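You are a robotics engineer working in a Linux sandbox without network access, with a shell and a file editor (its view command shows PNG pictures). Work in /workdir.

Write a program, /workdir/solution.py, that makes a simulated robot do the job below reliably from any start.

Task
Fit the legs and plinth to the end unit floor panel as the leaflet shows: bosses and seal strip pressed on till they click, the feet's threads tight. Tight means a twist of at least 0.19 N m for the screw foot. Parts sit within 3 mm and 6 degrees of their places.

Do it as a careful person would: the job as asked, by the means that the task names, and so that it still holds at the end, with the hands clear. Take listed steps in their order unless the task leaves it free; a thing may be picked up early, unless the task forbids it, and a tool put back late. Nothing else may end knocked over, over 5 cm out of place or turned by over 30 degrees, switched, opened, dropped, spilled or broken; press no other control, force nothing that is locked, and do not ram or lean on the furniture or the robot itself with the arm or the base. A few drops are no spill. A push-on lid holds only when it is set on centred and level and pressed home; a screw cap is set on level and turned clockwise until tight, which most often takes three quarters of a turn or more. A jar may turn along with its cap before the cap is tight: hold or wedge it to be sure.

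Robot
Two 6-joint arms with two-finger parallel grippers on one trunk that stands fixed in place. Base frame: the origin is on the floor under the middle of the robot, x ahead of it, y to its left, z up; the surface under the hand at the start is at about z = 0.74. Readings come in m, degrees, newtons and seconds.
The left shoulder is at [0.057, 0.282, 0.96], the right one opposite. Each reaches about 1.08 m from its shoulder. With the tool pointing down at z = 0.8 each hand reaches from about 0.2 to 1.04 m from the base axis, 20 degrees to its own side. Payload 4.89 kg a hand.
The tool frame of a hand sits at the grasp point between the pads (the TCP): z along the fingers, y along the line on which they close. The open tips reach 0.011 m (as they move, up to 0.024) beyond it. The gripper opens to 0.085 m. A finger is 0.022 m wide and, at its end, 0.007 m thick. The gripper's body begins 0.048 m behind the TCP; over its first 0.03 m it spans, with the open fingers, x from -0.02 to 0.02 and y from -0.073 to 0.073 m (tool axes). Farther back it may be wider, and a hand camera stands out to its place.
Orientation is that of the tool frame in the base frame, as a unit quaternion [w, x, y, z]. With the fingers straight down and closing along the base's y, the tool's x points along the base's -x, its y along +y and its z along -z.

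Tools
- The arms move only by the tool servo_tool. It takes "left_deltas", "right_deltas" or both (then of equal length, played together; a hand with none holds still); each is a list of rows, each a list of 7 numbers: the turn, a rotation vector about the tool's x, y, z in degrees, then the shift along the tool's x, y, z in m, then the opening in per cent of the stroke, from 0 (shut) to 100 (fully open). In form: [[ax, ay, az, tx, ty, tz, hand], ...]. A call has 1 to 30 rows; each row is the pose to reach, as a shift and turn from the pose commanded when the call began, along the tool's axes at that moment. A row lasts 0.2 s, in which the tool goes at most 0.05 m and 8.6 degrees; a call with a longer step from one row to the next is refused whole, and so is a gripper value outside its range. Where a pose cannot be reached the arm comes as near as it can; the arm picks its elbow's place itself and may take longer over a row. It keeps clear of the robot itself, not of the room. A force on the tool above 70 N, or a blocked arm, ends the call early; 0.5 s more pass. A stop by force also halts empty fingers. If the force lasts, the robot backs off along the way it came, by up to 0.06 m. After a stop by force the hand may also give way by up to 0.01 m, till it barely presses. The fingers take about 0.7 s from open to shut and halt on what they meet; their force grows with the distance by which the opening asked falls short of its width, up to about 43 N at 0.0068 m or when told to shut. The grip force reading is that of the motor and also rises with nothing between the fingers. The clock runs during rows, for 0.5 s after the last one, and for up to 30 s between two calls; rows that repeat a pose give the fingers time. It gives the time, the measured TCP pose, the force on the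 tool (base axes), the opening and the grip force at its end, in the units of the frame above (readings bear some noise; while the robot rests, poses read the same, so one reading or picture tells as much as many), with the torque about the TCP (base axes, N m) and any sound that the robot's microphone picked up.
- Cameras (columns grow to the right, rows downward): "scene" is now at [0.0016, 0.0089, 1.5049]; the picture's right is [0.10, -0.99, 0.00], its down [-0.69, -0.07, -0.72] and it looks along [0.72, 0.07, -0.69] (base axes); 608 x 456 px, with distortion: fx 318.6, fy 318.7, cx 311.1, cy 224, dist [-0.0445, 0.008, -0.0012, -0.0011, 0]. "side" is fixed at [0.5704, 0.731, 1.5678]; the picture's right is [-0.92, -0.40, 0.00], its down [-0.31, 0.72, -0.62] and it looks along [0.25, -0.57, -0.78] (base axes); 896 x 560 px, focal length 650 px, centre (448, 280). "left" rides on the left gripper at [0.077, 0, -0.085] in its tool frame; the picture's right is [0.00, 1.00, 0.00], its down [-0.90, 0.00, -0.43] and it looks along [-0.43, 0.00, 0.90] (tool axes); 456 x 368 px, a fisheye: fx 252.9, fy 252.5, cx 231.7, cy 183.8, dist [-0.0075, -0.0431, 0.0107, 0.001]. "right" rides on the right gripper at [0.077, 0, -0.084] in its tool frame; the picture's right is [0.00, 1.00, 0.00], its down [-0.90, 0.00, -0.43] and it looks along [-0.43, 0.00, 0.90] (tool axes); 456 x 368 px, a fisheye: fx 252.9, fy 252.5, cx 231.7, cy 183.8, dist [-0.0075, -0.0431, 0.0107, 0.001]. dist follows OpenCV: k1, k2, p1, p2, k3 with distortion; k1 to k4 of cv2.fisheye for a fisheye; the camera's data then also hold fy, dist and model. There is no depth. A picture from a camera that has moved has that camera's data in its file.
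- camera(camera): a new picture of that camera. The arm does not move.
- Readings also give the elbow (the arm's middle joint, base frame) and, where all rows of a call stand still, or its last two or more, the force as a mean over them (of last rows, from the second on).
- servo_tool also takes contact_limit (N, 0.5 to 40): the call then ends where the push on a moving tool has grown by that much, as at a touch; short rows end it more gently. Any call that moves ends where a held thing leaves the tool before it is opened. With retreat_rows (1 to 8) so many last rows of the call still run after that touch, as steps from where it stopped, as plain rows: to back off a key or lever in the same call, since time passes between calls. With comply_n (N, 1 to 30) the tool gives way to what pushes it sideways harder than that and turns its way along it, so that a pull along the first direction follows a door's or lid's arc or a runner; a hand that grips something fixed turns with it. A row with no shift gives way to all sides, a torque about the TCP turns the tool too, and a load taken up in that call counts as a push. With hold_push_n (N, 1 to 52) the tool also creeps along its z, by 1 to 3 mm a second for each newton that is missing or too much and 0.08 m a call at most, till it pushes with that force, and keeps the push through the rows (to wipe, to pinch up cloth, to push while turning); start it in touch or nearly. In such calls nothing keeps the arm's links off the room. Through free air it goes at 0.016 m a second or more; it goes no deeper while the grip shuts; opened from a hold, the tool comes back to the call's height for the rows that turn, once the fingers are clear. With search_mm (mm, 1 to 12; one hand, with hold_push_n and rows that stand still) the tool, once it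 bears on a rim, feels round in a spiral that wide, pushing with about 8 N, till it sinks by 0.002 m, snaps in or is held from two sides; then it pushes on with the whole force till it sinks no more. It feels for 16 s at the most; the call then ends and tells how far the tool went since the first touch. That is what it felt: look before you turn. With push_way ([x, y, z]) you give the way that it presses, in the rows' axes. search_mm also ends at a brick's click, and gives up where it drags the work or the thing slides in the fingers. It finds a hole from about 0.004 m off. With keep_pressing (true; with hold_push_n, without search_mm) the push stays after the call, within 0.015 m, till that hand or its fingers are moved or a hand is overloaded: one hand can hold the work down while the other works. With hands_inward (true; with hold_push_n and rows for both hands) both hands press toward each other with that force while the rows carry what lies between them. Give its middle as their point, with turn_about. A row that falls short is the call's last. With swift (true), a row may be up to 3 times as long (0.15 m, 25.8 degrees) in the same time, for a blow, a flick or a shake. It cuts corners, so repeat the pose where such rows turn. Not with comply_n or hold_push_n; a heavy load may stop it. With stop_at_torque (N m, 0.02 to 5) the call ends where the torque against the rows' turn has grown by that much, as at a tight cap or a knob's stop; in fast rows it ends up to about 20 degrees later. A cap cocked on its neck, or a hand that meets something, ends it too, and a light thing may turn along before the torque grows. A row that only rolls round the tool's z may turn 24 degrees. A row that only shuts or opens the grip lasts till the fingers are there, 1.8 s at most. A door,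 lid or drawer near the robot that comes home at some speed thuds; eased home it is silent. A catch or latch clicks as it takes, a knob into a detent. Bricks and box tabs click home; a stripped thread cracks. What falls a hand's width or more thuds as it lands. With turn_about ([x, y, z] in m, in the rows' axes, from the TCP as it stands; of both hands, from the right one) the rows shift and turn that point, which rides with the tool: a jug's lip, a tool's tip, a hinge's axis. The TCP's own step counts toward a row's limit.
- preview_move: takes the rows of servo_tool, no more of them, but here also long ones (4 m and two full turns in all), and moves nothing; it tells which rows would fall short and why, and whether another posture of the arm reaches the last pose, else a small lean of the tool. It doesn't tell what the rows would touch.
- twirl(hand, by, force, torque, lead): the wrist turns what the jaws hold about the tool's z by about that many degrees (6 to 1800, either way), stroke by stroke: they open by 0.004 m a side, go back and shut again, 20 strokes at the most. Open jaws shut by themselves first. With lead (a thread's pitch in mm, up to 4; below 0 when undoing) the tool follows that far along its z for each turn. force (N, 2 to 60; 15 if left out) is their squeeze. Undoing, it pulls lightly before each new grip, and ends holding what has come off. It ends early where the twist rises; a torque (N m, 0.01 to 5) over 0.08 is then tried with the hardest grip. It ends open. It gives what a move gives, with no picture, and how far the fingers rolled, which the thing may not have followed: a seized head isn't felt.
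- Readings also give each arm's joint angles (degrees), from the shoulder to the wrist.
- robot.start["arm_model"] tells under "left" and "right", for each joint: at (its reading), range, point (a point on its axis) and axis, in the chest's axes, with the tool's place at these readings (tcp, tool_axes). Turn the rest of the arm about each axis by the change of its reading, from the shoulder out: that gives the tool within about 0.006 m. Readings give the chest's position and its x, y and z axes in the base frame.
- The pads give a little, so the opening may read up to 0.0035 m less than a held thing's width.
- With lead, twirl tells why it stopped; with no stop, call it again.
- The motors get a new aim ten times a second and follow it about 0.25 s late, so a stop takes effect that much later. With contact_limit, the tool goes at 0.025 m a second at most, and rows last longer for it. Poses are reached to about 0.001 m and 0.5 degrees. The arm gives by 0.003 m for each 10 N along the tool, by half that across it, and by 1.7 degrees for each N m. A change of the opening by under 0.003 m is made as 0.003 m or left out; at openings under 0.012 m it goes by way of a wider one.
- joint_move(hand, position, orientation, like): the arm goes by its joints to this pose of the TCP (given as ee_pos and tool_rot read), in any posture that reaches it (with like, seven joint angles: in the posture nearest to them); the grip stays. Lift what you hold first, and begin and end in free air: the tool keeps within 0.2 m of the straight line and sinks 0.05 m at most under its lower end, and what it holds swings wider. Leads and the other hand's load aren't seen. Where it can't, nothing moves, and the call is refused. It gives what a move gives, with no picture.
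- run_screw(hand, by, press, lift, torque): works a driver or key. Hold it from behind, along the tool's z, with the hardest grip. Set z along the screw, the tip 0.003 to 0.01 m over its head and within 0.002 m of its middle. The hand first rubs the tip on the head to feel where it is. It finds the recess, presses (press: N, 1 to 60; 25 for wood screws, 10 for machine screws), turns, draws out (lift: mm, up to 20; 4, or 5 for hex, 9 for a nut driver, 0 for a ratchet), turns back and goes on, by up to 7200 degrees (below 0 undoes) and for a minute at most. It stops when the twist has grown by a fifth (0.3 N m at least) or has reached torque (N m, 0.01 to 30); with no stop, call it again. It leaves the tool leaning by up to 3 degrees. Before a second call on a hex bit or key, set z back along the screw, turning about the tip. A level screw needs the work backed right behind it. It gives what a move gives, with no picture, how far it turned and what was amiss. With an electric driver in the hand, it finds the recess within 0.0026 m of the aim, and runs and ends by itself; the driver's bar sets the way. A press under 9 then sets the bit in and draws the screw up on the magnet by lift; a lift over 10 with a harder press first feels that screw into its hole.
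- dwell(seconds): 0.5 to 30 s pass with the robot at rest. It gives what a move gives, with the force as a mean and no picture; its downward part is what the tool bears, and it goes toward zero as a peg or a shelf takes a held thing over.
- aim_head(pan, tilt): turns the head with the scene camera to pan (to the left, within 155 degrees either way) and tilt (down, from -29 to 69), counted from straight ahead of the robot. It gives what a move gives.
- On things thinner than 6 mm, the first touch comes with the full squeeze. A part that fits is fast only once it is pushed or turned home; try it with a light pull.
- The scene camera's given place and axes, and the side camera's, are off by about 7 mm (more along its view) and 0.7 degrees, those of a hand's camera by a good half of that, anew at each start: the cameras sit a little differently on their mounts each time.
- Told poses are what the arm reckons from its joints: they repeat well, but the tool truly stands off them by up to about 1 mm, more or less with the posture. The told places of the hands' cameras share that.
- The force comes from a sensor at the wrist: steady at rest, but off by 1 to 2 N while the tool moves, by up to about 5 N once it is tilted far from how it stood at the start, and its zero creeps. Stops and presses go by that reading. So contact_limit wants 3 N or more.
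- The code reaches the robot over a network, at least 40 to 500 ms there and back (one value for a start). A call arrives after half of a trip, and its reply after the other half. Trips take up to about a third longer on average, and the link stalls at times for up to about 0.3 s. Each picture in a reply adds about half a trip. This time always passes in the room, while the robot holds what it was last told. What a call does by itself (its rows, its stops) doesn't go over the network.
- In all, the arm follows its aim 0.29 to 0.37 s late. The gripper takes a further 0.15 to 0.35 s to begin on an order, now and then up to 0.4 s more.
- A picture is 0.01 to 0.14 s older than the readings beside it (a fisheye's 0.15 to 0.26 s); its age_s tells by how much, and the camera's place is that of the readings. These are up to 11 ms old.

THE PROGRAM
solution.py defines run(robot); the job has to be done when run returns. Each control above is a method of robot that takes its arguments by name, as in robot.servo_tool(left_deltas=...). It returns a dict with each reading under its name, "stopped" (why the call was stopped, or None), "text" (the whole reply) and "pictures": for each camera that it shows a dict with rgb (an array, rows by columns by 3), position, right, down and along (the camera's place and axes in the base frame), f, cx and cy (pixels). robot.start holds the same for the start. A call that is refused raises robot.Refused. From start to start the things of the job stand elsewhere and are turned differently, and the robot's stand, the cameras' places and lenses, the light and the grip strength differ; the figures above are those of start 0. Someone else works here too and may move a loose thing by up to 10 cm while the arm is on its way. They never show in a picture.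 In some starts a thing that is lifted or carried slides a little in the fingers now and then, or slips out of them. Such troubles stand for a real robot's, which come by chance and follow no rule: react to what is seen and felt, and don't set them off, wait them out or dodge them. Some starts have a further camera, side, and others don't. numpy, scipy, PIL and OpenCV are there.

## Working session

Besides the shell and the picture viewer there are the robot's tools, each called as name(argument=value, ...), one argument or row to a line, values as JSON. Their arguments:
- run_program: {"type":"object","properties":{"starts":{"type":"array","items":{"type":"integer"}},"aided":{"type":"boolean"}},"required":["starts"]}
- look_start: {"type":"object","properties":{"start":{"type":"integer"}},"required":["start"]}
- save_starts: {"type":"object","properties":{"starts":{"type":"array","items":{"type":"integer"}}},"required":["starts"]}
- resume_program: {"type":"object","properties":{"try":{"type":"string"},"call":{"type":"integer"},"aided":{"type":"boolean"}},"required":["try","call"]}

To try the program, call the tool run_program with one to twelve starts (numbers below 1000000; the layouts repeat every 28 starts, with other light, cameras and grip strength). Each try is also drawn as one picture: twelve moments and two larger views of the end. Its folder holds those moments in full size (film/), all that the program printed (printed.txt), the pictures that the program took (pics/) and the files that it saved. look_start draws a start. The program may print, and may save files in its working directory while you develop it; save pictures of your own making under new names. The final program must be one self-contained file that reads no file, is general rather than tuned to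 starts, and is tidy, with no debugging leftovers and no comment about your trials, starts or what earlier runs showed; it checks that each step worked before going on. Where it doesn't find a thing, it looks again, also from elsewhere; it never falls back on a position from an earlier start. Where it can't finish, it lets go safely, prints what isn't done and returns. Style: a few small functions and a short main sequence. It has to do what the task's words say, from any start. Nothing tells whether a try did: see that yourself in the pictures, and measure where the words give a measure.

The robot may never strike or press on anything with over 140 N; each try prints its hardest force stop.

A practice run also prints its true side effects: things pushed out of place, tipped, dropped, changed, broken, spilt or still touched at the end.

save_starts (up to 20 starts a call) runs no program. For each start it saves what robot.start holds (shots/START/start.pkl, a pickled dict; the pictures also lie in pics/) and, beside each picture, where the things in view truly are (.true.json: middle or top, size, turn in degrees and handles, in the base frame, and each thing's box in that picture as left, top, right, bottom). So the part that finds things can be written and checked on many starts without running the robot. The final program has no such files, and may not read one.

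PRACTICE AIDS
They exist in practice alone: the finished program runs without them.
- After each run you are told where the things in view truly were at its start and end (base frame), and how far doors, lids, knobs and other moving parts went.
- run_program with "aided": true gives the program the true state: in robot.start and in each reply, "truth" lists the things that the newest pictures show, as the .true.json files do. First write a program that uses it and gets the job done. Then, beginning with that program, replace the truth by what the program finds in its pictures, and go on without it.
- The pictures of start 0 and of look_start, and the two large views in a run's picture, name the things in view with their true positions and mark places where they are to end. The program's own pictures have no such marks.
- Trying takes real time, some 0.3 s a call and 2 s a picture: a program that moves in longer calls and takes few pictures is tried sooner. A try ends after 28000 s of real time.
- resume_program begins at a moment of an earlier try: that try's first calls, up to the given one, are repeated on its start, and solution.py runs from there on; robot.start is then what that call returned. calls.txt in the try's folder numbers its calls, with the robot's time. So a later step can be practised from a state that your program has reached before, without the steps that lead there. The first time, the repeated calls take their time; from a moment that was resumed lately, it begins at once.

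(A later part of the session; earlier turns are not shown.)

```bash
cd /workdir; ps aux | grep -E "python|t_fall" | grep -v grep | head; wc -l src/*.py; cat build.sh; cat main2.py; cat main4.py; cat dev_head.py
```

```text
  142 src/a_geometry.py
   30 src/b_hand.py
   78 src/c_parts.py
  150 src/d_view.py
  213 src/d_w_search.py
   60 src/d_x_held.py
   76 src/d_y_fallen.py
   30 src/e_room.py
  219 src/f_arm.py
  165 src/g_cell.py
  156 src/h_plan.py
  167 src/i_skills.py
  129 src/i_t_over.py
  157 src/j_steps.py
  149 src/k_feet.py
   69 src/l_main.py
 1990 total
#!/bin/bash
# build.sh [extra.py [state.pkl]] : development build
cd /workdir; cat src/[a-z]_*.py dev_head.py $1 > solution.py
if [ -n "$2" ]; then echo "STATE = '$(base64 -w0 $2)'" >> solution.py; fi
python3 -c "import ast;ast.parse(open('solution.py').read())"
def run(robot):
    cell, first = restore(robot); todo = list(steps())
    try:
        for i in range(globals().get('FIRST', first), globals().get('LAST', len(todo))):
            attempt(cell, *todo[i][1:]); save(cell, todo[i][0], i + 1)
        print("ALL DONE")
    except Trouble as trouble:
        print("GAVE UP", trouble)
    clear_hands(cell)
    for arm in cell.arms: cell.rest(arm)
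def run(robot):
    cell, first = restore(robot); todo = list(steps())
    rng = np.random.default_rng(int(1e4 * abs(robot.start['left_ee_pos'][0])) + first)
    plan = {GRILLE: 13, FOOT: 16 + 3 * int(rng.integers(4)), RING: 11 + int(rng.integers(2))}
    extra = [(BOSS, 1 + int(rng.integers(4))), (TUBE, 7 + int(rng.integers(4))), (STRIP, 15)][int(rng.integers(3))]; plan[extra[0]] = extra[1]
    plan = {k: v for k, v in plan.items() if v >= first and k.name not in globals().get('NODROP', '')}
    old = Cell.travel; now = [0]
    def travel(self, arm, goal, opening=None):
        hold = self.hold
        if hold and hold.arm is arm and plan.get(hold.part.shape, 99) <= now[0]:
            del plan[hold.part.shape]; other = self.other(arm); shape = hold.part.shape
            rows = arm.route(goal, arm.opening, Room(self.furniture + self.others(hold.part) + other.solids(other.pose, other.opening), self.clutter), apply(hold.offset, shape.points))
            k = int(rng.integers(1, min(6, max(2, len(rows) - 2))))
            arm.play(rows[:k]); log('DROP', shape.name, 'from', 1000 * hold.pose[:3, 3], 'row', k, len(rows))
            arm.play(rows[k:k + 5], STROKE if shape is FOOT else min(STROKE, arm.opening + 0.02)); arm.play(rows[k + 4:]); arm.fingers(0)
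            return
        old(self, arm, goal, opening)
    Cell.travel = travel
    oldsurvey = globals()['find_parts']
    def spy(cell, views):
        if cell.complete:
            pickle.dump(dict(parts=dump(cell), furniture=[tuple(s) for s in cell.furniture], views=[(dict(v.lens), v.mount, [tuple(b) for b in v.blockers]) for v in views], truth=dict(TR)), open('survey_%d.pkl' % cell.arms[0].robot.n, 'wb'))
        oldsurvey(cell, views)
        for p in cell.parts:
            if p.astray and not p.fitted:
                cell.arms[0].robot.truth = list(TR.values()); log('   check', p.shape.name, true_of(cell, p.shape, p.pose))
    globals()['find_parts'] = spy
    TR = {}; look = Arm.look; oldsv = globals()['survey']
    def look2(self):
        v = look(self)
        for t in self.robot.truth: TR[(t['name'], tuple(np.round(t['centre'], 2)))] = t
        return v
    def sv(cell, aside=0.0):
        TR.clear(); oldsv(cell, aside)
    Arm.look = look2; globals()['survey'] = sv
    try:
        for i in range(first, globals().get('LAST', len(todo))):
            now[0] = i
            attempt(cell, *todo[i][1:]); save(cell, todo[i][0], i + 1)
        print("ALL DONE")
    except Trouble as trouble:
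        print("GAVE UP", trouble)
    clear_hands(cell)
    for arm in cell.arms: cell.rest(arm)
import pickle, os, time, base64
np.set_printoptions(suppress=True, precision=4, linewidth=200)
import builtins
def print(*a, flush=True):
    t = ' '.join(map(str, a))
    with open('log.txt', 'a') as f: f.write(t + '\n')
    if t.startswith(('Trouble', 'GAVE', 'ALL', 'While', 'Gave', 'The legs')): builtins.print(t, flush=True)
def log(*a):
    print(*['[%s]' % ' '.join('%.1f' % v for v in x) if isinstance(x, np.ndarray) else '%.4f' % x if isinstance(x, float) else x for x in a], flush=True)
class Dev:
    def __init__(s, robot, n=0): s.robot, s.n, s.start, s.Refused, s.last = robot, n, robot.start, robot.Refused, robot.start; s.truth = robot.start.get('truth') or []
    def __getattr__(s, k):
        def f(**a):
            r = getattr(s.robot, k)(**a); s.n += 1; s.last = r
            extra = [l for l in r['text'].split('\n') if not l.startswith(('time_s', 'left_', 'right_', 'chest', 'head pan', 'stopped')) and 'joints allow' not in l and l.strip()]
            if k != 'camera' and (extra and (k != 'dwell' or 'heard' in str(extra)) or r['stopped'] and 'changed by as much' not in r['stopped'] or set(a) - {'left_deltas', 'right_deltas', 'seconds', 'contact_limit', 'hold_push_n', 'push_way'}):
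                print('    #%d %.0fs %s' % (s.n, r['time_s'], k), {x: (np.round(y, 2).tolist()) for x, y in a.items() if not x.endswith('deltas') and x != 'hand'}, (r['stopped'] or '').replace('the force on the tool changed by as much as was asked; the commanded pose now lies on the row'+chr(39)+'s line, as far along as the tool got', 'TOUCH'), ' / '.join(extra)[:400], flush=True)
            if k == 'camera': s.pic = r['pictures'][a['camera']]; s.truth = r.get('truth') or []
            return r
        return f
SHAPES = {s.name: s for s in KIT}
def save(cell, label, step=0):
    dev = cell.arms[0].robot
    st = dict(n=dev.n, step=step, parts=[{**vars(p), 'shape': p.shape.name} for p in cell.parts], furniture=[tuple(s) for s in cell.furniture], clutter=cell.clutter,
              arms=[(a.mount, a.asked) for a in cell.arms], model=dev.start['arm_model'], readings={k: v for k, v in cell.readings.items() if k not in ('pictures', 'truth')})
    pickle.dump(st, open('state_%d.pkl' % dev.n, 'wb')); print('== saved', label, 'step', step, 'call', dev.n, 't', cell.readings['time_s'], flush=True)
def restore(robot):
    if 'STATE' not in globals(): return Cell(Dev(robot)), 0
    st = pickle.loads(base64.b64decode(STATE)); dev = Dev(robot, st['n'])
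    dev.start = {**st['readings'], **robot.start, 'arm_model': st['model']}
    cell = Cell(dev); cell.furniture = [Solid(*s) for s in st['furniture']]; cell.clutter = st['clutter'] or cell.clutter
    for d in st['parts']:
        p = Part(SHAPES[d['shape']], d['pose']); vars(p).update({k: v for k, v in d.items() if k != 'shape'}); cell.parts.append(p)
    for a, (m, asked) in zip(cell.arms, st['arms']): a.mount, a.asked = m, asked
    return cell, st.get('step', 0)
def mm(T): return as_vector(T)*[1e3,1e3,1e3,1,1,1]
def truth(cell, *names):
    for t in cell.arms[0].robot.last.get('truth') or []:
        if any(n in t['name'] for n in names) and np.linalg.norm(np.array(t['centre'])[:2]-cell.panel.pose[:2,3])<0.17: print('      true', t['name'], t['centre'], 'yaw', t['yaw'], 'tilt', t['tilt'])

def keep(kind, view, **data):
    """dev: store a picture with what was believed about it"""
    global KEPT
    KEPT = globals().get('KEPT', 0) + 1
    lens = {k: v for k, v in view.lens.items() if k != 'rgb'}
    png = cv2.imencode('.png', np.asarray(view.lens['rgb'])[:, :, ::-1])[1].tobytes()
    pickle.dump(dict(kind=kind, lens=lens, png=png, mount=view.mount, blockers=[tuple(b) for b in view.blockers], **data), open('k%03d_%s.pkl' % (KEPT, kind), 'wb'))
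    return KEPT
def dump(cell): return [(p.shape.name, p.pose.copy(), p.fitted) for p in cell.parts]
TRUE_NAMES = {PANEL: 'floor panel', BOSS: 'boss', TUBE: 'tube', FOOT: 'foot', RING: 'ring', BOARD: 'board', GRILLE: 'grille', STRIP: 'strip'}
def true_of(cell, shape, pose):
    """dev: true centre minus believed centre (mm), yaw error, true tilt"""
    c = apply(pose, (shape.points.min(0) + shape.points.max(0)) / 2)
    ts = [t for t in cell.arms[0].robot.truth if TRUE_NAMES[shape] in t['name']]
    if not ts: return ''
    t = min(ts, key=lambda t: np.linalg.norm(t['centre'] - c)); d = 1000 * (t['centre'] - c)
    if np.linalg.norm(d) > 40: return '| true none'
    return '| true %s %s tilt %d/%d' % (d.round(1), 'yaw %.0f' % ((t['yaw'] + 90 - heading(pose[:3, 0]) + 90) % 180 - 90) if shape.period else '', t['tilt'], tilt(pose))
def true_leg(cell, arm, foot):
    arm.robot.camera(camera=arm.name)
    return [(t['name'][-4:], (1000 * (t['centre'] - foot.pose[:3, 3])).round(1).tolist(), t['yaw'], t['tilt']) for t in arm.robot.truth if np.linalg.norm(np.array(t['centre'])[:2] - foot.pose[:2, 3]) < 0.02]
def after(cell, part, arm):
    v = arm.look(); p, s = fit(part.shape, part.pose, [v], [.002, .002, .002, 1, 1, 4], others=cell.others(part))
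    return 'k%d %.2f %s %s t=%.0f' % (keep('after', v, parts=dump(cell), index=cell.parts.index(part), pose=p), s, mm(inv(part.pose) @ p).round(1), true_of(cell, part.shape, part.pose), cell.readings['time_s'])
```

```bash
cd /workdir; cat src/a_geometry.py src/b_hand.py src/c_parts.py src/d_view.py
```

```text
import itertools
from collections import namedtuple

import cv2
import numpy as np
from scipy import ndimage
from scipy.spatial import cKDTree
from scipy.spatial.transform import Rotation

# ---------------------------------------------------------------- poses (4 x 4 matrices, m and degrees)

X, Y, Z = np.eye(3)
inv = np.linalg.inv


def unit(v):
    return v / (np.linalg.norm(v, axis=-1, keepdims=True) + 1e-12)


def shift(x=0.0, y=0.0, z=0.0):
    T = np.eye(4)
    T[:3, 3] = x, y, z
    return T


def turn(axis, degrees):
    T = np.eye(4)
    T[:3, :3] = Rotation.from_rotvec(unit(np.asarray(axis, float)) * np.radians(degrees)).as_matrix()
    return T


def nudge(v):
    """The pose of a shift v[:3] and a rotation vector v[3:] in degrees."""
    T = shift(*v[:3])
    T[:3, :3] = Rotation.from_rotvec(np.radians(v[3:6])).as_matrix()
    return T


def as_vector(T):
    return np.r_[T[:3, 3], np.degrees(Rotation.from_matrix(T[:3, :3]).as_rotvec())]


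def apply(T, points):
    return np.asarray(points, float) @ T[:3, :3].T + T[:3, 3]


def heading(v):
    return np.degrees(np.arctan2(v[1], v[0]))


def tilt(T):
    return np.degrees(np.arccos(np.clip(T[2, 2], -1, 1)))


# ---------------------------------------------------------------- solids: boxes and upright cylinders

Solid = namedtuple("Solid", "pose half round")


def box(x0, x1, y0, y1, z0, z1):
    lo, hi = np.array([x0, y0, z0]), np.array([x1, y1, z1])
    return Solid(shift(*(lo + hi) / 2), np.abs(hi - lo) / 2, False)


def rod(radius, z0, z1, x=0.0, y=0.0):
    return Solid(shift(x, y, (z0 + z1) / 2), np.array([radius, radius, abs(z1 - z0) / 2]), True)


def placed(T, solids):
    return [s._replace(pose=T @ s.pose) for s in solids]


def distance(solids, points):
    """Signed distance from each point to the nearest solid."""
    best = np.full(len(points), 1.0)
    for s in solids:
        p = (points - s.pose[:3, 3]) @ s.pose[:3, :3]
        if s.round:
            d = np.c_[np.hypot(p[:, 0], p[:, 1]) - s.half[0], np.abs(p[:, 2]) - s.half[2]]
        else:
            d = np.abs(p) - s.half
        best = np.minimum(best, np.linalg.norm(np.maximum(d, 0), axis=1) + np.minimum(d.max(1), 0))
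    return best


def hidden(solids, eye, points, grow=0.0):
    """Whether a solid stands between the eye and each point."""
    out = np.zeros(len(points), bool)
    for s in solids:
        o = (eye - s.pose[:3, 3]) @ s.pose[:3, :3]
        d = (points - eye) @ s.pose[:3, :3] + 1e-12
        half = s.half + grow
        a, b = (-half - o) / d, (half - o) / d
        near, far = np.minimum(a, b).max(1), np.maximum(a, b).min(1)
        if s.round:
            dd, od = (d[:, :2] ** 2).sum(1), d[:, :2] @ o[:2]
            root = np.sqrt(np.maximum(od ** 2 - dd * (o[:2] @ o[:2] - half[0] ** 2), 0))
            near, far = np.maximum(near, (-od - root) / dd), np.minimum(far, (-od + root) / dd)
        out |= np.maximum(near, 0) < np.minimum(far, 1)
    return out


def lattice(solids, step):
    """Points that fill the solids, their surfaces included."""
    points = []
    for s in solids:
        axes = [np.linspace(-h, h, int(2 * h / step) + 2) for h in s.half]
        p = np.stack(np.meshgrid(*axes), -1).reshape(-1, 3)
        if s.round:
            p[:, :2] *= (np.abs(p[:, :2]).max(1) / (np.hypot(p[:, 0], p[:, 1]) + 1e-12))[:, None]
        points.append(apply(s.pose, p))
    return np.vstack(points)


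def outline(solids, eye, step):
    """Points on the edges, rims and silhouettes of the solids, and the direction of the edge at each."""
    points, along = [], []

    def line(s, a, b):
        n = max(2, int(np.linalg.norm(b - a) / step))
        points.append(apply(s.pose, a + np.outer((np.arange(n) + 0.5) / n, b - a)))
        along.append(np.tile(s.pose[:3, :3] @ unit(b - a), (n, 1)))

    for s in solids:
        if s.round:
            a = np.linspace(0, 2 * np.pi, max(12, int(2 * np.pi * s.half[0] / step)), endpoint=False)
            for z in {-s.half[2], s.half[2]}:
                points.append(apply(s.pose, np.c_[s.half[0] * np.cos(a), s.half[0] * np.sin(a), z + 0 * a]))
                along.append(np.c_[-np.sin(a), np.cos(a), 0 * a] @ s.pose[:3, :3].T)
            o = (eye - s.pose[:3, 3]) @ s.pose[:3, :3]
            if s.half[2] > 0.002 and np.hypot(o[0], o[1]) > 1.05 * s.half[0]:
                for sign in (-1, 1):
                    a = np.arctan2(o[1], o[0]) + sign * np.arccos(s.half[0] / np.hypot(o[0], o[1]))
                    p = s.half[0] * np.array([np.cos(a), np.sin(a), 0])
                    line(s, p - s.half[2] * Z, p + s.half[2] * Z)
        else:
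            for i, u, v in itertools.product(range(3), (-1, 1), (-1, 1)):
                if s.half[i] > 0.002:
                    line(s, np.roll([-1, u, v], i) * s.half, np.roll([1, u, v], i) * s.half)
    return np.vstack(points), np.vstack(along)


# ---------------------------------------------------------------- the hand's shape

STROKE = 0.085
DOWN = turn(Y, 180)
CAMERA = shift(0.077, 0, -0.085) @ turn(Y, -25.5) @ turn(Z, 90)


def tip_reach(opening):
    """How far the fingertips reach beyond the TCP."""
    return np.sqrt(0.0575 ** 2 - (opening / 2 - 0.0057) ** 2) - 0.033


def hand_solids(opening):
    w, tip = opening / 2, tip_reach(opening)
    spread = np.degrees(np.arcsin((w - 0.0057) / 0.0575))
    solids = [box(-0.031, 0.031, -0.04, 0.04, -0.09, -0.065), rod(0.039, -0.2, -0.09),
              box(-0.06, -0.03, -0.02, 0.02, -0.12, -0.08)]
    for s in (-1, 1):
        solids += [box(-0.011, 0.011, s * w, s * (w + 0.0075), tip - 0.038, tip),
                   box(-0.008, 0.008, s * w, s * (w + 0.014), tip - 0.038, tip - 0.012),
                   box(-0.0175, 0.0175, s * (w + 0.002), s * (w + 0.032), -0.06, tip - 0.037),
                   box(-0.0175, 0.0175, s * 0.02, s * (0.06 + w / 3), -0.09, -0.055)]
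        solids += placed(shift(0, s * 0.013, -0.083) @ turn(X, -s * spread), [box(-0.0195, 0.0195, -0.006, 0.006, 0, 0.062)])
    return solids


CAMERA_SOLIDS = placed(CAMERA, [box(-0.014, 0.014, -0.014, 0.014, -0.028, 0.001)]) + [
    box(0.035, 0.075, -0.005, 0.005, -0.125, -0.1)]


# ---------------------------------------------------------------- the parts

TABLE = 0.74
THICKNESS = 0.018
LEGS = [(x, y) for x in (0.0335, -0.0615) for y in (0.105, -0.105)]

# Colours as (log red/green, log blue/green, darkest, brightest), relative to the table's green.
GREEN, WOOD = (0, 0, -1.6, 0.8), (0.27, -0.12, -1.6, 0.8)
ORANGE, BLUE = (0.62, -0.48, -1.6, 0.8), (-0.22, 0.6, -2.6, 0.3)


def grey(darkest, brightest):
    return 0.07, 0.225, darkest, brightest


class Shape:
    """A kind of part. marks are further edges on it; rests are the tilts (axis, degrees) at which it can lie,
    the usual ones first; period is the turn about its z after which it looks the same (0: any turn);
    bore is the radius of a hole right through it."""

    def __init__(self, name, solids, colour, marks=(), rests=((Y, 0),), usual=1, period=360, step=0.003, bore=-1):
        self.name, self.solids, self.colour, self.marks = name, solids, colour, list(marks)
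        self.drawn = solids + self.marks
        self.rests, self.usual, self.period, self.step = rests, usual, period, step
        self.points = lattice(solids, 0.008)
        self.middle = self.points.mean(0)
        cloud = np.random.default_rng(0).uniform(self.points.min(0) - 0.016, self.points.max(0) + 0.016, (20000, 3))
        depth = np.maximum(distance(solids, cloud), bore - np.hypot(cloud[:, 0], cloud[:, 1]))
        self.inside, self.around = cloud[depth < -0.001][:90], cloud[(depth > 0.007) & (depth < 0.016)][:110]


def both(make):
    return [solid for s in (1, -1) for solid in make(s)]


PANEL = Shape("floor panel", [box(-0.0995, 0.0995, -0.15, 0.15, -THICKNESS, 0)], grey(0.1, 1.2),
              [rod(0.007, 0, 0, x, y) for x, y in LEGS], step=0.004)
BOSS = Shape("leg boss", [rod(0.029, 0, 0.003), rod(0.0207, 0.003, 0.0315), rod(0.0065, -0.011, 0)], grey(-3.5, -0.4),
             [rod(0.0147, 0.0315, 0.0315)], [(Y, a) for a in (0, 26, 46, 66, 86, 106, 180)], usual=2, period=0)
TUBE = Shape("leg tube", [rod(0.0163, 0.026, 0.13), rod(0.0142, 0, 0.026)], grey(-3.5, 0.35),
             [rod(0.011, 0.13, 0.13)], [(Y, 0), (Y, 90)], period=0)
FOOT = Shape("screw foot", [rod(0.0277, 0.0322, 0.0402), rod(0.0263, 0.0402, 0.042), rod(0.0102, 0, 0.0322)],
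             grey(-3.5, 0.1), rests=[(Y, a) for a in (0, 30, 57, 90, 135, 180)], period=0)
RING = Shape("peg ring", [rod(0.0207, 0, 0.0125), box(0.02, 0.0448, -0.006, 0.006, 0, 0.011),
                          rod(0.0032, 0.011, 0.028, 0.0401)], ORANGE,
             [rod(0.017, 0.0125, 0.0125)], [(Y, 0), (Y, -165), (X, 90), (X, -90)], step=0.002, bore=0.017)
BOARD = Shape("plinth board", [box(-0.008, 0.008, -0.15, 0.15, 0, 0.09)] + both(lambda s: [
    box(-0.008, 0.008, s * 0.0452, s * 0.15, 0.09, 0.14), box(-0.0237, -0.008, s * 0.094, s * 0.116, 0.046, 0.054)]), BLUE,
    both(lambda s: [box(-0.009, -0.008, s * 0.085, s * 0.125, 0.0375, 0.0625)]), step=0.004)
GRILLE = Shape("vent grille", [box(-0.0076, 0.0076, -0.0442, 0.0442, 0, 0.05)] + both(lambda s: [
    box(s * 0.0085, s * 0.0111, -0.0507, 0.0507, 0, 0.039)]), grey(-1.6, 1.2), rests=[(Y, 0), (Y, 90)], period=180)
STRIP = Shape("seal strip", [box(-0.0106, 0.0106, -0.15, 0.15, 0, 0.0135)], grey(-0.7, 1.2), rests=[(Y, 0), (Y, 90)],
              period=180, step=0.005)
PLINTH = (BOARD, GRILLE, STRIP)
ORDER = [BOSS, TUBE, RING, BOARD, GRILLE, STRIP, FOOT]
KIT = {PANEL: 1, BOARD: 1, STRIP: 1, GRILLE: 1, RING: 2, TUBE: 4, BOSS: 4, FOOT: 4}


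class Part:
    """One of the kit's parts and where it is; astray if it has fallen or been moved;
    misses are the tool poses at which taking it has failed."""

    def __init__(self, shape, pose):
        self.shape, self.pose, self.fitted, self.astray, self.misses = shape, pose, False, False, []

    @property
    def solids(self):
        return placed(self.pose, self.shape.solids)

    @property
    def middle(self):
        return apply(self.pose, self.shape.middle)


def solids_of(parts):
    return [solid for part in parts for solid in part.solids]


# ---------------------------------------------------------------- pictures and fitting shapes to them

def table_tone(tone):
    """The table's colour in a picture: that of the greenest large surface."""
    lit = tone[tone[..., 2] > 3.8]
    greenness = 1.5 * lit[:, 0] + lit[:, 1]
    green = np.median(lit[greenness <= np.percentile(greenness, 6)], axis=0)
    for width in (0.09, 0.06, 0.04):
        off = np.hypot(lit[:, 0] - green[0], (lit[:, 1] - green[1]) / 1.5)
        green = np.median(lit[off <= max(width, off.min())], axis=0)
    return green


class View:
    """A picture, where it was taken, and what stood in its way."""

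    def __init__(self, picture, mount, blockers=()):
        self.lens, self.mount, self.blockers = picture, mount, list(blockers)
        self.told = shift(*picture["position"])
        axes = np.column_stack([picture["right"], picture["down"], picture["along"]])
        self.told[:3, :3] = Rotation.from_matrix(axes).as_matrix()
        self.rgb = cv2.GaussianBlur(np.asarray(picture["rgb"], np.float32), (0, 0), 0.7)
        log = np.log(self.rgb + 4)
        tone = np.dstack([log[..., 0] - log[..., 1], log[..., 2] - log[..., 1], log[..., 1]])
        self.tone = tone - table_tone(tone)
        self.open_pixels = None

    @property
    def pose(self):
        return self.told @ self.mount

    def pixels(self, local):
        """Columns and rows of points given in the camera's own frame."""
        lens, k = self.lens, self.lens.get("dist", np.zeros(5))
        x, y, z = local.T
        if lens.get("model") == "fisheye":
            r = np.hypot(x, y) + 1e-12
            t = np.minimum(np.arctan2(r, z), 1.3)
            scale = t * (1 + t * t * (k[0] + t * t * (k[1] + t * t * (k[2] + t * t * k[3])))) / r
            u, v = x * scale, y * scale
        else:
            x, y = np.clip([x, y] / np.maximum(z, 1e-3), -1.6, 1.6)
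            r2 = x * x + y * y
            scale = 1 + r2 * (k[0] + r2 * (k[1] + r2 * k[4]))
            u = x * scale + 2 * k[2] * x * y + k[3] * (r2 + 2 * x * x)
            v = y * scale + 2 * k[3] * x * y + k[2] * (r2 + 2 * y * y)
        return np.c_[lens["f"] * u + lens["cx"], lens.get("fy", lens["f"]) * v + lens["cy"]]

    def project(self, points):
        return self.pixels(apply(inv(self.pose), points))

    def inside(self, uv, border=4):
        rows, columns = self.rgb.shape[:2]
        ok = ((uv > border) & (uv < np.array([columns, rows]) - 1 - border)).all(1)
        if self.lens.get("model") == "fisheye":
            ok &= np.hypot(uv[:, 0] - self.lens["cx"], uv[:, 1] - self.lens["cy"]) < 0.95 * self.lens["f"]
        return ok

    def pixel_index(self, points):
        """Each point's index in the flattened picture; -1 if it is outside or behind the hand."""
        rows, columns = self.rgb.shape[:2]
        if self.open_pixels is None:
            blocked = np.zeros((rows, columns), np.uint8)
            for solid in self.blockers:
                corners = apply(inv(self.pose), lattice([solid], 0.01))
                cv2.fillConvexPoly(blocked, cv2.convexHull(self.pixels(corners).round().astype(np.int32)), 1)
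            self.open_pixels = cv2.dilate(blocked, np.ones((7, 7), np.uint8)).ravel() == 0
        uv = self.project(points)
        index = np.where(self.inside(uv), uv[:, 1].round() * columns + uv[:, 0].round(), -1).astype(np.int32)
        return np.where(self.open_pixels[index], index, -1)

    def sample(self, image, uv):
        uv = uv.astype(np.float32)
        return cv2.remap(image, uv[..., 0], uv[..., 1], cv2.INTER_CUBIC, borderMode=cv2.BORDER_REPLICATE)

    def contour(self, shape, pose, others=()):
        """The visible edge points of a shape (in its own frame), their pixels and their normals in the picture."""
        eye = self.pose[:3, 3]
        local_eye = apply(inv(pose), eye)
        points, along = outline(shape.drawn, local_eye, shape.step)
        keep = ~hidden(shape.solids, local_eye, points, -0.0002)
        world = apply(pose, points[keep])
        uv = self.project(world)
        tangent = unit(self.project(world + 1e-4 * along[keep] @ pose[:3, :3].T) - uv)
        ok = self.inside(uv) & ~hidden(self.blockers + list(others), eye, world, 0.0005)
        return points[keep][ok], uv[ok], tangent[ok] @ np.array([[0, 1], [-1, 0]])

    def edges(self, uv, normals, reach):
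        """How far along each normal the best edge lies (pixels), and how clear it is (0 to 1)."""
        s = np.arange(-reach - 1, reach + 1.01, 0.5)
        across = uv[:, None] + s[None, :, None] * normals[:, None]
        side = normals[:, None, ::-1] * np.array([1, -1])
        line = sum(self.sample(self.rgb, across + k * side) for k in (-1, 0, 1)) / 3
        slope = np.linalg.norm(line[:, 2:] - line[:, :-2], axis=2)
        left, mid, right = slope[:, :-2], slope[:, 1:-1], slope[:, 2:]
        s, rows = s[2:-2], np.arange(len(uv))
        clear = mid / (mid + 2 + 0.06 * line[:, 2:-2].mean(2)) * ((mid >= left) & (mid > right))
        best = np.argmax(clear * np.exp(-0.5 * (s / reach) ** 2), axis=1)
        a, b, c = left[rows, best], mid[rows, best], right[rows, best]
        return s[best] + np.clip(0.25 * (a - c) / (a - 2 * b + c - 1e-6), -0.25, 0.25), clear[rows, best]


def adjust(shape, views, model, spread, reaches, others=()):
    """Least squares on edges. model(x, view) gives the shape's pose as that view's camera would have to be shown it;
    spread is how far each x may be from zero. Returns x and the share of the outline that lies on clear edges."""
    spread = np.asarray(spread, float)
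    x, support = np.zeros(len(spread)), 0.0
    for reach in reaches:
        rows, errors, weights = [], [], []
        for view in views:
            points, uv, normals = view.contour(shape, model(x, view), others)
            if len(points) < 6:
                continue
            error, clear = view.edges(uv, normals, reach)
            moved = [view.project(apply(model(x + d, view), points)) - uv for d in np.diag(spread * 1e-3)]
            rows.append(np.column_stack([(m * normals).sum(1) * 1e3 for m in moved]))
            errors.append(error)
            weights.append(clear)
        if not rows:
            return x, 0.0
        J, error, clear = np.vstack(rows), np.concatenate(errors), np.concatenate(weights)
        step = np.zeros(len(x))
        for width in (reach, 0.5 * reach, 0.3 * reach, 0.3 * reach):
            w = clear ** 2 / (1 + ((error - J @ step) / width) ** 2) ** 2
            step = np.linalg.solve(J.T @ (w[:, None] * J) + np.eye(len(x)), J.T @ (w * error) - x / spread)
        x = x + step * spread
        support = np.mean(np.minimum(clear / 0.5, 1) * np.exp(-0.5 * ((error - J @ step) / 0.8) ** 2))
    return x, support


def fit(shape, pose, views, spread, frame=None, reaches=(6, 4, 3, 2, 2), others=()):
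    """Refines a pose; spread bounds its shifts and turns along the axes of frame (the base's, at the pose's origin)."""
    frame = shift(*pose[:3, 3]) if frame is None else frame
    rest = inv(frame) @ pose
    x, support = adjust(shape, views, lambda x, view: frame @ nudge(x) @ rest, spread, reaches, others)
    return frame @ nudge(x) @ rest, support


def calibrate(views, panel):
    """Finds how one hand's camera really sits on its mount, from its views of the panel."""
    mount = views[0].mount

    def model(x, view):
        return view.pose @ inv(view.told @ mount @ nudge(x[:6])) @ panel @ nudge(x[6:])

    spread = [0.003] * 3 + [0.4] * 3 + [0.005, 0.005, 0.0003, 0.02, 0.02, 2]
    x, support = adjust(PANEL, views, model, spread, (10, 8, 6, 4, 3, 2, 2))
    return mount @ nudge(x[:6]), panel @ nudge(x[6:]), support
```

```bash
cd /workdir; cat src/d_w_search.py src/d_x_held.py src/d_y_fallen.py src/e_room.py
```

```text
# ---------------------------------------------------------------- finding parts

VOXEL = 0.005
SEEN, STILL_THERE, SURE = 0.45, 0.52, 0.63  # scores of a fit


def likeness(tone, colour):
    """How well colours (from View.tone) match a colour, 0 to 1."""
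    red, blue, darkest, brightest = colour
    width = {ORANGE: 0.17, BLUE: 0.2}.get(colour, 0.055) + 0.03 * np.clip(-tone[..., 2], 0, 3)
    off = np.hypot(tone[..., 0] - red, tone[..., 1] - blue) / width
    beyond = np.maximum(np.maximum(darkest - tone[..., 2], tone[..., 2] - brightest), 0) / 0.15
    return np.exp(-0.5 * (np.maximum(off - 1, 0) ** 2 + beyond ** 2))


class Volume:
    """The space over a patch of the table, with the colour that each view sees through each voxel."""

    def __init__(self, views, low, high):
        self.bounds, self.origin = (low, high), np.array([*low, TABLE + VOXEL / 2])
        axes = [np.arange(a, b, VOXEL) for a, b in zip(self.origin, [*high, TABLE + 0.155])]
        grid = np.stack(np.meshgrid(*axes, indexing="ij"), -1)
        self.size, self.points, self.views = grid.shape[:3], grid.reshape(-1, 3), views
        self.index = [view.pixel_index(self.points) for view in views]
        self.seen = sum((i >= 0).astype(np.float32) for i in self.index)
        self.vacant, self.parts, self.earlier = np.ones(len(self.points), bool), [], None
        self.carved = np.prod([1 - 0.4 * through for through in self.through(GREEN)], axis=0)

    def through(self, colour):
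        """For each view, how well what it sees through each voxel matches the colour."""
        return [np.append(likeness(view.tone, colour).ravel(), 0)[i].astype(np.float32) for view, i in zip(self.views, self.index)]

    def remove(self, parts, margin=0.004):
        for part in parts:
            corners = apply(part.pose, part.shape.points)
            near = ((self.points > corners.min(0) - margin) & (self.points < corners.max(0) + margin)).all(1)
            self.vacant[near] &= distance(part.solids, self.points[near]) > margin

    def filled(self, colour):
        """For each voxel, how well the views agree that it has the colour, and had not in the earlier volume."""
        share = sum(self.through(colour)) / np.maximum(self.seen, 1.5)
        filled = (self.vacant * self.carved * share ** 3).reshape(self.size)
        return np.maximum(0, filled - ndimage.maximum_filter(self.earlier.filled(colour), 2)) if self.earlier else filled

    def clutter(self):
        """The points, outside the known parts, through which no view sees the table or a low rack."""
        taken, high = self.vacant & (self.seen >= 3), self.points[:, 2] > TABLE + THICKNESS
        for colour, where in ((GREEN, True), (WOOD, high), (PANEL.colour, high)):
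            taken &= ~(where & (np.max(self.through(colour), axis=0) > 0.7))
        return cKDTree(self.points[taken & (self.points[:, 2] < TABLE + 0.08)])


def resting_poses(shape, usual):
    """The poses in which a part can lie over the origin, on the table or on something as thick as the panel."""
    poses = []
    for axis, angle in shape.rests[:shape.usual if usual else None]:
        lying = turn(axis, angle) @ shift(*-shape.middle)
        lying = shift(z=TABLE - apply(lying, shape.points)[:, 2].min()) @ lying
        period = shape.period if angle % 180 == 0 else 360
        floors = [0] if usual or shape in (PANEL, BOARD) else [0, THICKNESS]
        if shape is BOSS and angle == 0 and usual:
            floors = [THICKNESS - 0.011]
        if shape is BOARD:
            floors = [0.006]
        turns = np.arange(0, period or 1, 5 if np.ptp(shape.points) > 0.2 else 15)
        poses += [shift(z=floor) @ turn(Z, way) @ lying for floor in floors for way in turns]
    return poses


def guesses(shape, volume, usual, count, taken):
    """The likeliest poses by colour alone: the part's inside has its colour, and the space around it has not."""
    filled = volume.filled(shape.colour)
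    pad = int(np.ptp(shape.points, axis=0).max() / VOXEL) + 4
    padded = np.pad(filled, ((pad, pad), (pad, pad), (0, 0)), "edge")
    poses, scores = resting_poses(shape, usual), []
    for pose in poses:
        means = []
        for points in (shape.inside, shape.around):
            cells = np.round((apply(pose, points) - volume.origin[2] * Z) / VOXEL).astype(int)
            cells = cells[(cells[:, 2] >= 0) & (cells[:, 2] < filled.shape[2])] + [pad, pad, 0]
            means.append(sum(padded[i:i + filled.shape[0], j:j + filled.shape[1], k] for i, j, k in cells) / len(cells))
        scores.append(means[0] - 0.8 * means[1])
    scores = np.array(scores)
    best = scores.max(0)
    peaks = np.argwhere(((best == ndimage.maximum_filter(best, 5)) & (best > 0.05))[2:-2, 2:-2]) + 2

    def free(peak):
        pose = shift(*(volume.origin[:2] + VOXEL * peak)) @ poses[scores[:, peak[0], peak[1]].argmax()]
        return np.mean(distance(taken, apply(pose, shape.inside)) < 0) < 0.1

    found = []
    for i, j in itertools.islice(filter(free, sorted(peaks, key=lambda peak: -best[tuple(peak)])), count):
        nearby = scores[:, max(i - 2, 0):i + 3, max(j - 2, 0):j + 3]
        chosen = []
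        for k in np.argsort(-nearby.max((1, 2))):
            alike = [c for c in chosen if abs(tilt(poses[c]) - tilt(poses[k])) < 1]
            if len(alike) < 2 and all(differ(shape, poses[k], poses[c]) for c in alike):
                chosen.append(k)
                offset = np.add(np.unravel_index(nearby[k].argmax(), nearby[k].shape), [max(i - 2, 0), max(j - 2, 0)])
                found.append(shift(*(volume.origin[:2] + VOXEL * offset)) @ poses[k])
    return found


def differ(shape, a, b):
    axes = [2] if shape.period == 0 else [0, 2]
    return abs(a[2, 3] - b[2, 3]) > 0.01 or min(a[:3, i] @ b[:3, i] for i in axes) < 0.93


def colour_support(shape, pose, views, others=()):
    """The share of the part's picture that has the part's colour."""
    points, shares = apply(pose, shape.inside), []
    for view in views:
        index = view.pixel_index(points[~hidden(others, view.pose[:3, 3], points)])
        shares.append(likeness(view.tone.reshape(-1, 3)[index[index >= 0]], shape.colour))
    shares = np.concatenate(shares)
    return shares.mean() if len(shares) > 5 else 0.0


def silhouette(shape, pose, eye, others):
    """Points on a part's silhouette as seen from the eye, and the way out of it at each."""
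    solids = placed(pose, shape.solids)
    points, along = outline(solids, eye, 2 * shape.step)
    out = unit(np.cross(points - eye, along))
    a, b = (hidden(solids, eye, 2 * (points + side * out) - eye) for side in (0.0005, -0.0005))
    keep = (a != b) & ~hidden(others, eye, points)
    return points[keep], out[keep] * np.where(a[keep], -1, 1)[:, None]


def align(shape, pose, views, others=()):
    """Slides and turns a resting part till its silhouette bounds its colour best."""
    maps = [np.append(cv2.blur(likeness(view.tone, shape.colour), (3, 3)).ravel(), np.nan) for view in views]
    size = np.ptp(shape.points)
    for step in (0.01, 0.006, 0.003, 0.0015)[0 if size > 0.2 else 2:]:
        middle = shift(*apply(pose, shape.middle))
        tries = np.array([middle @ shift(x * step, y * step) @ turn(Z, np.degrees(2 * a * step / size)) @ inv(middle)
                          for x, y, a in itertools.product((0, -2, -1, 1, 2), repeat=3)])
        score = np.zeros(len(tries))
        for view, image in zip(views, maps):
            points, out = silhouette(shape, pose, view.pose[:3, 3], others)
            pairs = np.vstack([points - 0.7 * step * out, points + 0.7 * step * out])
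            moved = pairs @ tries[:, :3, :3].transpose(0, 2, 1) + tries[:, None, :3, 3]
            seen = image[view.pixel_index(moved.reshape(-1, 3))].reshape(len(tries), 2, len(points))
            score += np.nansum(seen[:, 0] - seen[:, 1], axis=1)
        pose = tries[score.argmax()] @ pose
    return pose


def settle(shape, pose, views, others=(), enough=1.0):
    """Fits a resting part to the views; returns its pose and a score from 0 to 1.
    The score is lowered where less than enough of the part has its colour."""
    spread = [0.004, 0.004, 0.0003, 0.05, 0.05, 8]
    pose, support = fit(shape, pose, views, spread, shift(*apply(pose, shape.middle)), others=others)
    return pose, support * min(1, colour_support(shape, pose, views, others) / enough)


def resettle(shape, pose, views, others=()):
    """The best of several fits around a pose where the part is expected; shade on it then matters little."""
    starts = [(0, 0)] + [0.006 * turn(Z, way)[:2, 0] for way in range(0, 360, 60)]
    fits = [settle(shape, shift(*start) @ pose, views, others, 0.25) for start in starts]
    return max(fits, key=lambda entry: entry[1] - 5 * np.linalg.norm((entry[0] - pose)[:3, 3]))


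def best_views(views, pose, shape, count):
    points = apply(pose, shape.points[::5])
    worth = [np.mean(v.pixel_index(points) >= 0) / np.linalg.norm(v.pose[:3, 3] - points.mean(0)) for v in views]
    return [views[i] for i in np.argsort(worth)[::-1][:count] if worth[i] > 0]


def overlap(a, b):
    return any(distance(p.solids, apply(q.pose, q.shape.points)).min() < -0.004 for p, q in ((a, b), (b, a)))


def facing(shape, pose, views):
    """Of a pose and its half turn, the one whose marks are where the pictures show edges."""
    marks = Shape(shape.name, shape.solids, shape.colour, step=0.002)
    marks.drawn = shape.marks

    def evidence(T):
        contours = [(view, *view.contour(marks, T)[1:]) for view in views]
        return sum((view.edges(uv, normals, 2)[1] - 0.25).sum() for view, uv, normals in contours if len(uv))

    return max((pose, pose @ turn(Z, 180)), key=evidence)


def scrutinise(part, views, others):
    """The best fit of all the ways in which a part usually rests where it is."""
    poses = [part.pose] + [shift(*part.middle[:2]) @ pose for pose in resting_poses(part.shape, True)]
    return max((settle(part.shape, align(part.shape, pose, views, others), views, others) for pose in poses), key=lambda e: e[1])


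def discover(volume, wanted, known, furniture):
    """The wanted parts ({shape: count}) that the volume's views show resting as usual, besides the known ones."""
    pool, found, others = [], [], solids_of(known)
    volume.remove(known)
    for shape, count in wanted.items():
        least = 0.25 if shape is PANEL else SEEN
        for guess in guesses(shape, volume, True, count + 8, others + furniture) if count else ():
            views = best_views(volume.views, guess, shape, 4)
            if views and colour_support(shape, guess, views, others) > 0.3:
                pose, score = settle(shape, align(shape, guess, views, others), views, others)
                pool.append((score, least, Part(shape, pose), views))
    for score, least, part, views in sorted(pool, key=lambda entry: -entry[0]):
        lacking = wanted[part.shape] > sum(p.shape is part.shape for p in found)
        if score > 0.7 * least and lacking and not any(overlap(part, p) for p in known + found):
            if part.shape in (PANEL, BOARD):
                part.pose = align(part.shape, facing(part.shape, part.pose, views), views, others)
            elif score < SURE:
                part.pose, score = scrutinise(part, views, others)
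            if score > least:
                part.pose, score = resettle(part.shape, part.pose, views, others)
                log("  found", part.shape.name, "%.2f" % score, 1000 * part.pose[:3, 3], round(tilt(part.pose)))
                found.append(part)
    return found


# ---------------------------------------------------------------- how a part sits in the fingers

SLIDES = np.stack(np.meshgrid(np.arange(-14, 15, 2), 0, np.arange(-8, 25, 2)), -1)[0] / 1000


def contrast(view, uv, normals, reach):
    """How strongly the picture changes across edge points, 0 to 1."""
    a, b = (view.sample(view.rgb, uv + side * normals) for side in (reach, -reach))
    step = np.linalg.norm(a - b, axis=-1)
    return step / (step + 6 + 0.1 * (a + b).mean(-1))


def agreement(shape, pose, view, others=()):
    """How well a picture bears out a pose: by edges along the outline, and by the colour within and beyond it."""
    eye = view.pose[:3, 3]
    _, uv, normals = view.contour(shape, pose, others)
    points, out = silhouette(shape, pose, eye, view.blockers + list(others))
    if min(len(uv), len(points)) < 6:
        return 0.0
    error, clear = view.edges(uv, normals, 2)
    edges = np.minimum(clear / 0.5, 1) * np.exp(-0.5 * (error / 0.8) ** 2) + contrast(view, uv[None], normals, 1.5)[0]
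    within, beyond = (view.project(points + side * out * np.linalg.norm(points[0] - eye)) for side in (-0.009, 0.009))
    bounds = np.subtract(*likeness(view.sample(view.tone, np.array([within, beyond])), shape.colour)) * view.inside(within)
    crowds = cKDTree(uv).query_ball_point(uv, 7, return_length=True)
    return 0.5 * np.average(edges, weights=1 / crowds) + 0.25 * bounds.mean()


def slid_poses(shape, view, tool, offset):
    """The likeliest poses of a part that has slid and tipped between the pads."""
    tips = np.arange(-28, 29, 4) if np.ptp(shape.points) < 0.1 else np.arange(-20, 21, 2)
    moves, scores = SLIDES.reshape(-1, 1, 3) @ tool[:3, :3].T, np.zeros((len(tips), *SLIDES.shape[:2]))
    for tip, table in zip(tips, scores):
        pose = tool @ turn(Y, tip) @ offset
        points, _, normals = view.contour(shape, pose)
        if len(points) >= 6:
            uv = view.project((apply(pose, points) + moves).reshape(-1, 3)).reshape(len(moves), -1, 2)
            table.flat = contrast(view, uv, normals, 3).mean(1)
    peaks = sorted(np.argwhere(scores == ndimage.maximum_filter(scores, 3)), key=lambda peak: -scores[tuple(peak)])
    return [tool @ shift(*SLIDES[j, k]) @ turn(Y, tips[i]) @ offset for i, j, k in peaks[:14]]


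def held_offset(shape, view, tool, taken):
    """A part's pose in the tool's frame, given that in which it was taken, and whether it has clearly slid since."""
    def rating(pose):
        slide = as_vector(inv(tool) @ pose @ inv(taken))
        doubt = 0.03 + 2.5 * np.linalg.norm(slide[:3]) + 0.001 * abs(slide[4])
        return agreement(shape, pose, view) - doubt * (2 if shape in PLINTH else 1)

    def best_of(starts):
        return max((fit(shape, T, [view], [0.002, 0.0005, 0.002, 1, 3, 1], tool, (4, 3, 2, 2))[0] for T in starts), key=rating)

    slid = inv(tool) @ best_of(slid_poses(shape, view, tool, taken))
    around = itertools.product((0, -0.003, 0.003), (0, -0.003, 0.003), (0, -4, 4))
    slid = best_of(tool @ shift(x, 0, z) @ turn(Y, tip) @ slid for x, z, tip in around)
    spread = [0.004, 0.0005, 0.0001, 1, 0.03 if shape is STRIP else 5, 1]
    still, _ = fit(shape, tool @ taken, [view], spread, tool, (8, 6, 4, 3, 2, 2))
    has_slid = rating(slid) > agreement(shape, still, view)
    return inv(tool) @ (slid if has_slid else still), has_slid


# ---------------------------------------------------------------- parts that may have fallen

CONVINCING, PLAUSIBLE = 0.85, 0.58  # ratings of a fit


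def channel_shows(pose, views, others):
    """How much darker the middle of the strip's open side is than its lips; 0 if no view sees that side."""
    lines = [apply(pose, np.linspace([x, -0.14, 0], [x, 0.14, 0], 30)) for x in (-0.0095, 0, 0.0095)]
    steps = []
    for view in views:
        eye = view.pose[:3, 3]
        seen = (view.pixel_index(lines[1]) >= 0) & ~hidden(others, eye, lines[1]) & (unit(lines[1] - eye) @ pose[:3, 2] > 0.5)
        left, middle, right = view.sample(view.tone, np.array([view.project(line) for line in lines]))[..., 2]
        steps += list((np.maximum(left, right) - middle)[seen])
    return np.median(steps) if len(steps) > 10 else 0.0


def fallen_fit(shape, start, views, others, tip=0.05):
    """(rating, pose) of a fit in which the part is free to rise, to turn, and to tip by about so many degrees."""
    pose, _ = fit(shape, start, views, [0.004, 0.004, 0.003, tip, tip, 8], shift(*apply(start, shape.middle)), others=others)
    sunk = max(0, TABLE - 0.003 - apply(pose, shape.points)[:, 2].min())
    ratings = [agreement(shape, pose, view, others) for view in views]
    return sum(ratings) / max(np.count_nonzero(ratings), 2) - 20 * sunk, pose


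def how_it_lies(shape, pose, views, others):
    """(rating, pose): the best of all the ways in which a part can lie about where the pose has its middle."""
    middle = apply(pose, shape.middle)
    ways = {tuple(T[:3, :3].round(2).flat): T for T in resting_poses(shape, False)}.values()
    starts = [pose] + [shift(*middle - apply(T, shape.middle)) @ T for T in ways
                       if shape is not STRIP or abs(T[:3, 1] @ pose[:3, 1]) > 0.995]
    starts.sort(key=lambda T: -fallen_fit(shape, T, views[:2], others)[0])
    fits = sorted((fallen_fit(shape, align(shape, T, views, others), views, others) for T in starts[:8]), key=lambda e: -e[0])
    if fits[0][0] < CONVINCING:
        halves = [shift(*middle) @ turn(Z, half) @ shift(*-middle) @ T for _, T in fits[:2] for half in (0, 180)]
        fits += [fallen_fit(shape, shift(*0.009 * turn(Z, way)[:2, 0]) @ T, views, others) for T in halves for way in range(0, 360, 45)]
    level = max(fits, key=lambda entry: entry[0])
    leaning = fallen_fit(shape, level[1], views, others, 8)
    rating, pose = leaning if leaning[0] > level[0] + 0.04 else level
    log("     lies", shape.name, "%.2f %.2f" % (level[0], leaning[0]), 1000 * apply(pose, shape.middle), round(tilt(level[1])), round(tilt(leaning[1])))
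    for floor in (0, THICKNESS - 0.011, THICKNESS):
        rise = TABLE + floor - apply(pose, shape.points)[:, 2].min()
        if abs(rise) < 0.003:
            pose = shift(z=rise) @ pose
    return rating, pose


def unchanged(part, rating, earlier):
    """Whether the earlier views show much the same there, though no part was there then."""
    views = best_views(earlier.views, part.pose, part.shape, 4)
    return not any(overlap(part, other) for other in earlier.parts if other.shape is part.shape) \
        and fallen_fit(part.shape, part.pose, views, solids_of(earlier.parts))[0] > rating - 0.12


def candidates(volume, shape, count, hints, known, furniture):
    """(rating, part) for the likeliest places of so many parts that may lie anyhow; hints are poses worth a try."""
    others, pool, tried, found = solids_of(known), [], [], []
    for guess in hints + sum((guesses(shape, volume, usual, count + 3, others + furniture) for usual in (True, False)), []):
        views = best_views(volume.views, guess, shape, 4)
        if views and colour_support(shape, guess, views, others) > 0.25:
            pool.append((*fallen_fit(shape, align(shape, guess, views, others), views, others), views))
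    for rating, pose, views in sorted(pool, key=lambda entry: -entry[0]):
        rough = Part(shape, pose)
        enough = len(tried) >= 2 * count + 4 or sum(rating > CONVINCING for rating, _ in found) >= count
        if rating > 0.35 and not enough and not any(overlap(rough, part) for part in tried):
            rating, pose = how_it_lies(shape, pose, views, others)
            if shape is STRIP:
                ways = pose, pose @ shift(z=0.0135) @ turn(Y, 180)
                log("     channel", [round(float(channel_shows(T, volume.views, others)), 3) for T in ways])
                pose = max(ways, key=lambda T: channel_shows(T, volume.views, others) + 0.01 * T[2, 2])
            tried += [rough, Part(shape, pose)]
            if rating > CONVINCING or rating > PLAUSIBLE and not unchanged(tried[-1], rating, volume.earlier):
                found.append((rating, tried[-1]))
    return found
# ---------------------------------------------------------------- the room

SMALL_THINGS = box(0.6, 1.5, -1, 1, 0.6, TABLE + 0.06)


class Room:
    """Solids to keep clear of, and clutter: points that may be taken up by other things.
    Height over the table counts fivefold, as it is known well."""

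    def __init__(self, solids, clutter):
        self.solids, self.clutter = solids, clutter
        self.centres = np.array([s.pose[:3, 3] for s in solids])
        self.extents = np.array([np.abs(s.pose[:3, :3]) @ s.half for s in solids])

    def near(self, points, reach):
        lo, hi = points.min(0) - reach, points.max(0) + reach
        return list(itertools.compress(self.solids, ((self.centres + self.extents > lo) & (self.centres - self.extents < hi)).all(1)))

    def gap(self, points):
        return min(0.04, 5 * (points[:, 2].min() - TABLE), distance(self.near(points, 0.04), points).min())

    def link_gap(self, centres, radii):
        """The gap round an arm's links, which also stay over the small things that may stand anywhere on the table."""
        return (distance(self.near(centres, 0.11) + [SMALL_THINGS], centres) - radii).min()

    def crowding(self, points):
        """A cost for the points that lie in clutter."""
        return np.sqrt(np.isfinite(self.clutter.query(points, distance_upper_bound=VOXEL)[0]).sum())
```

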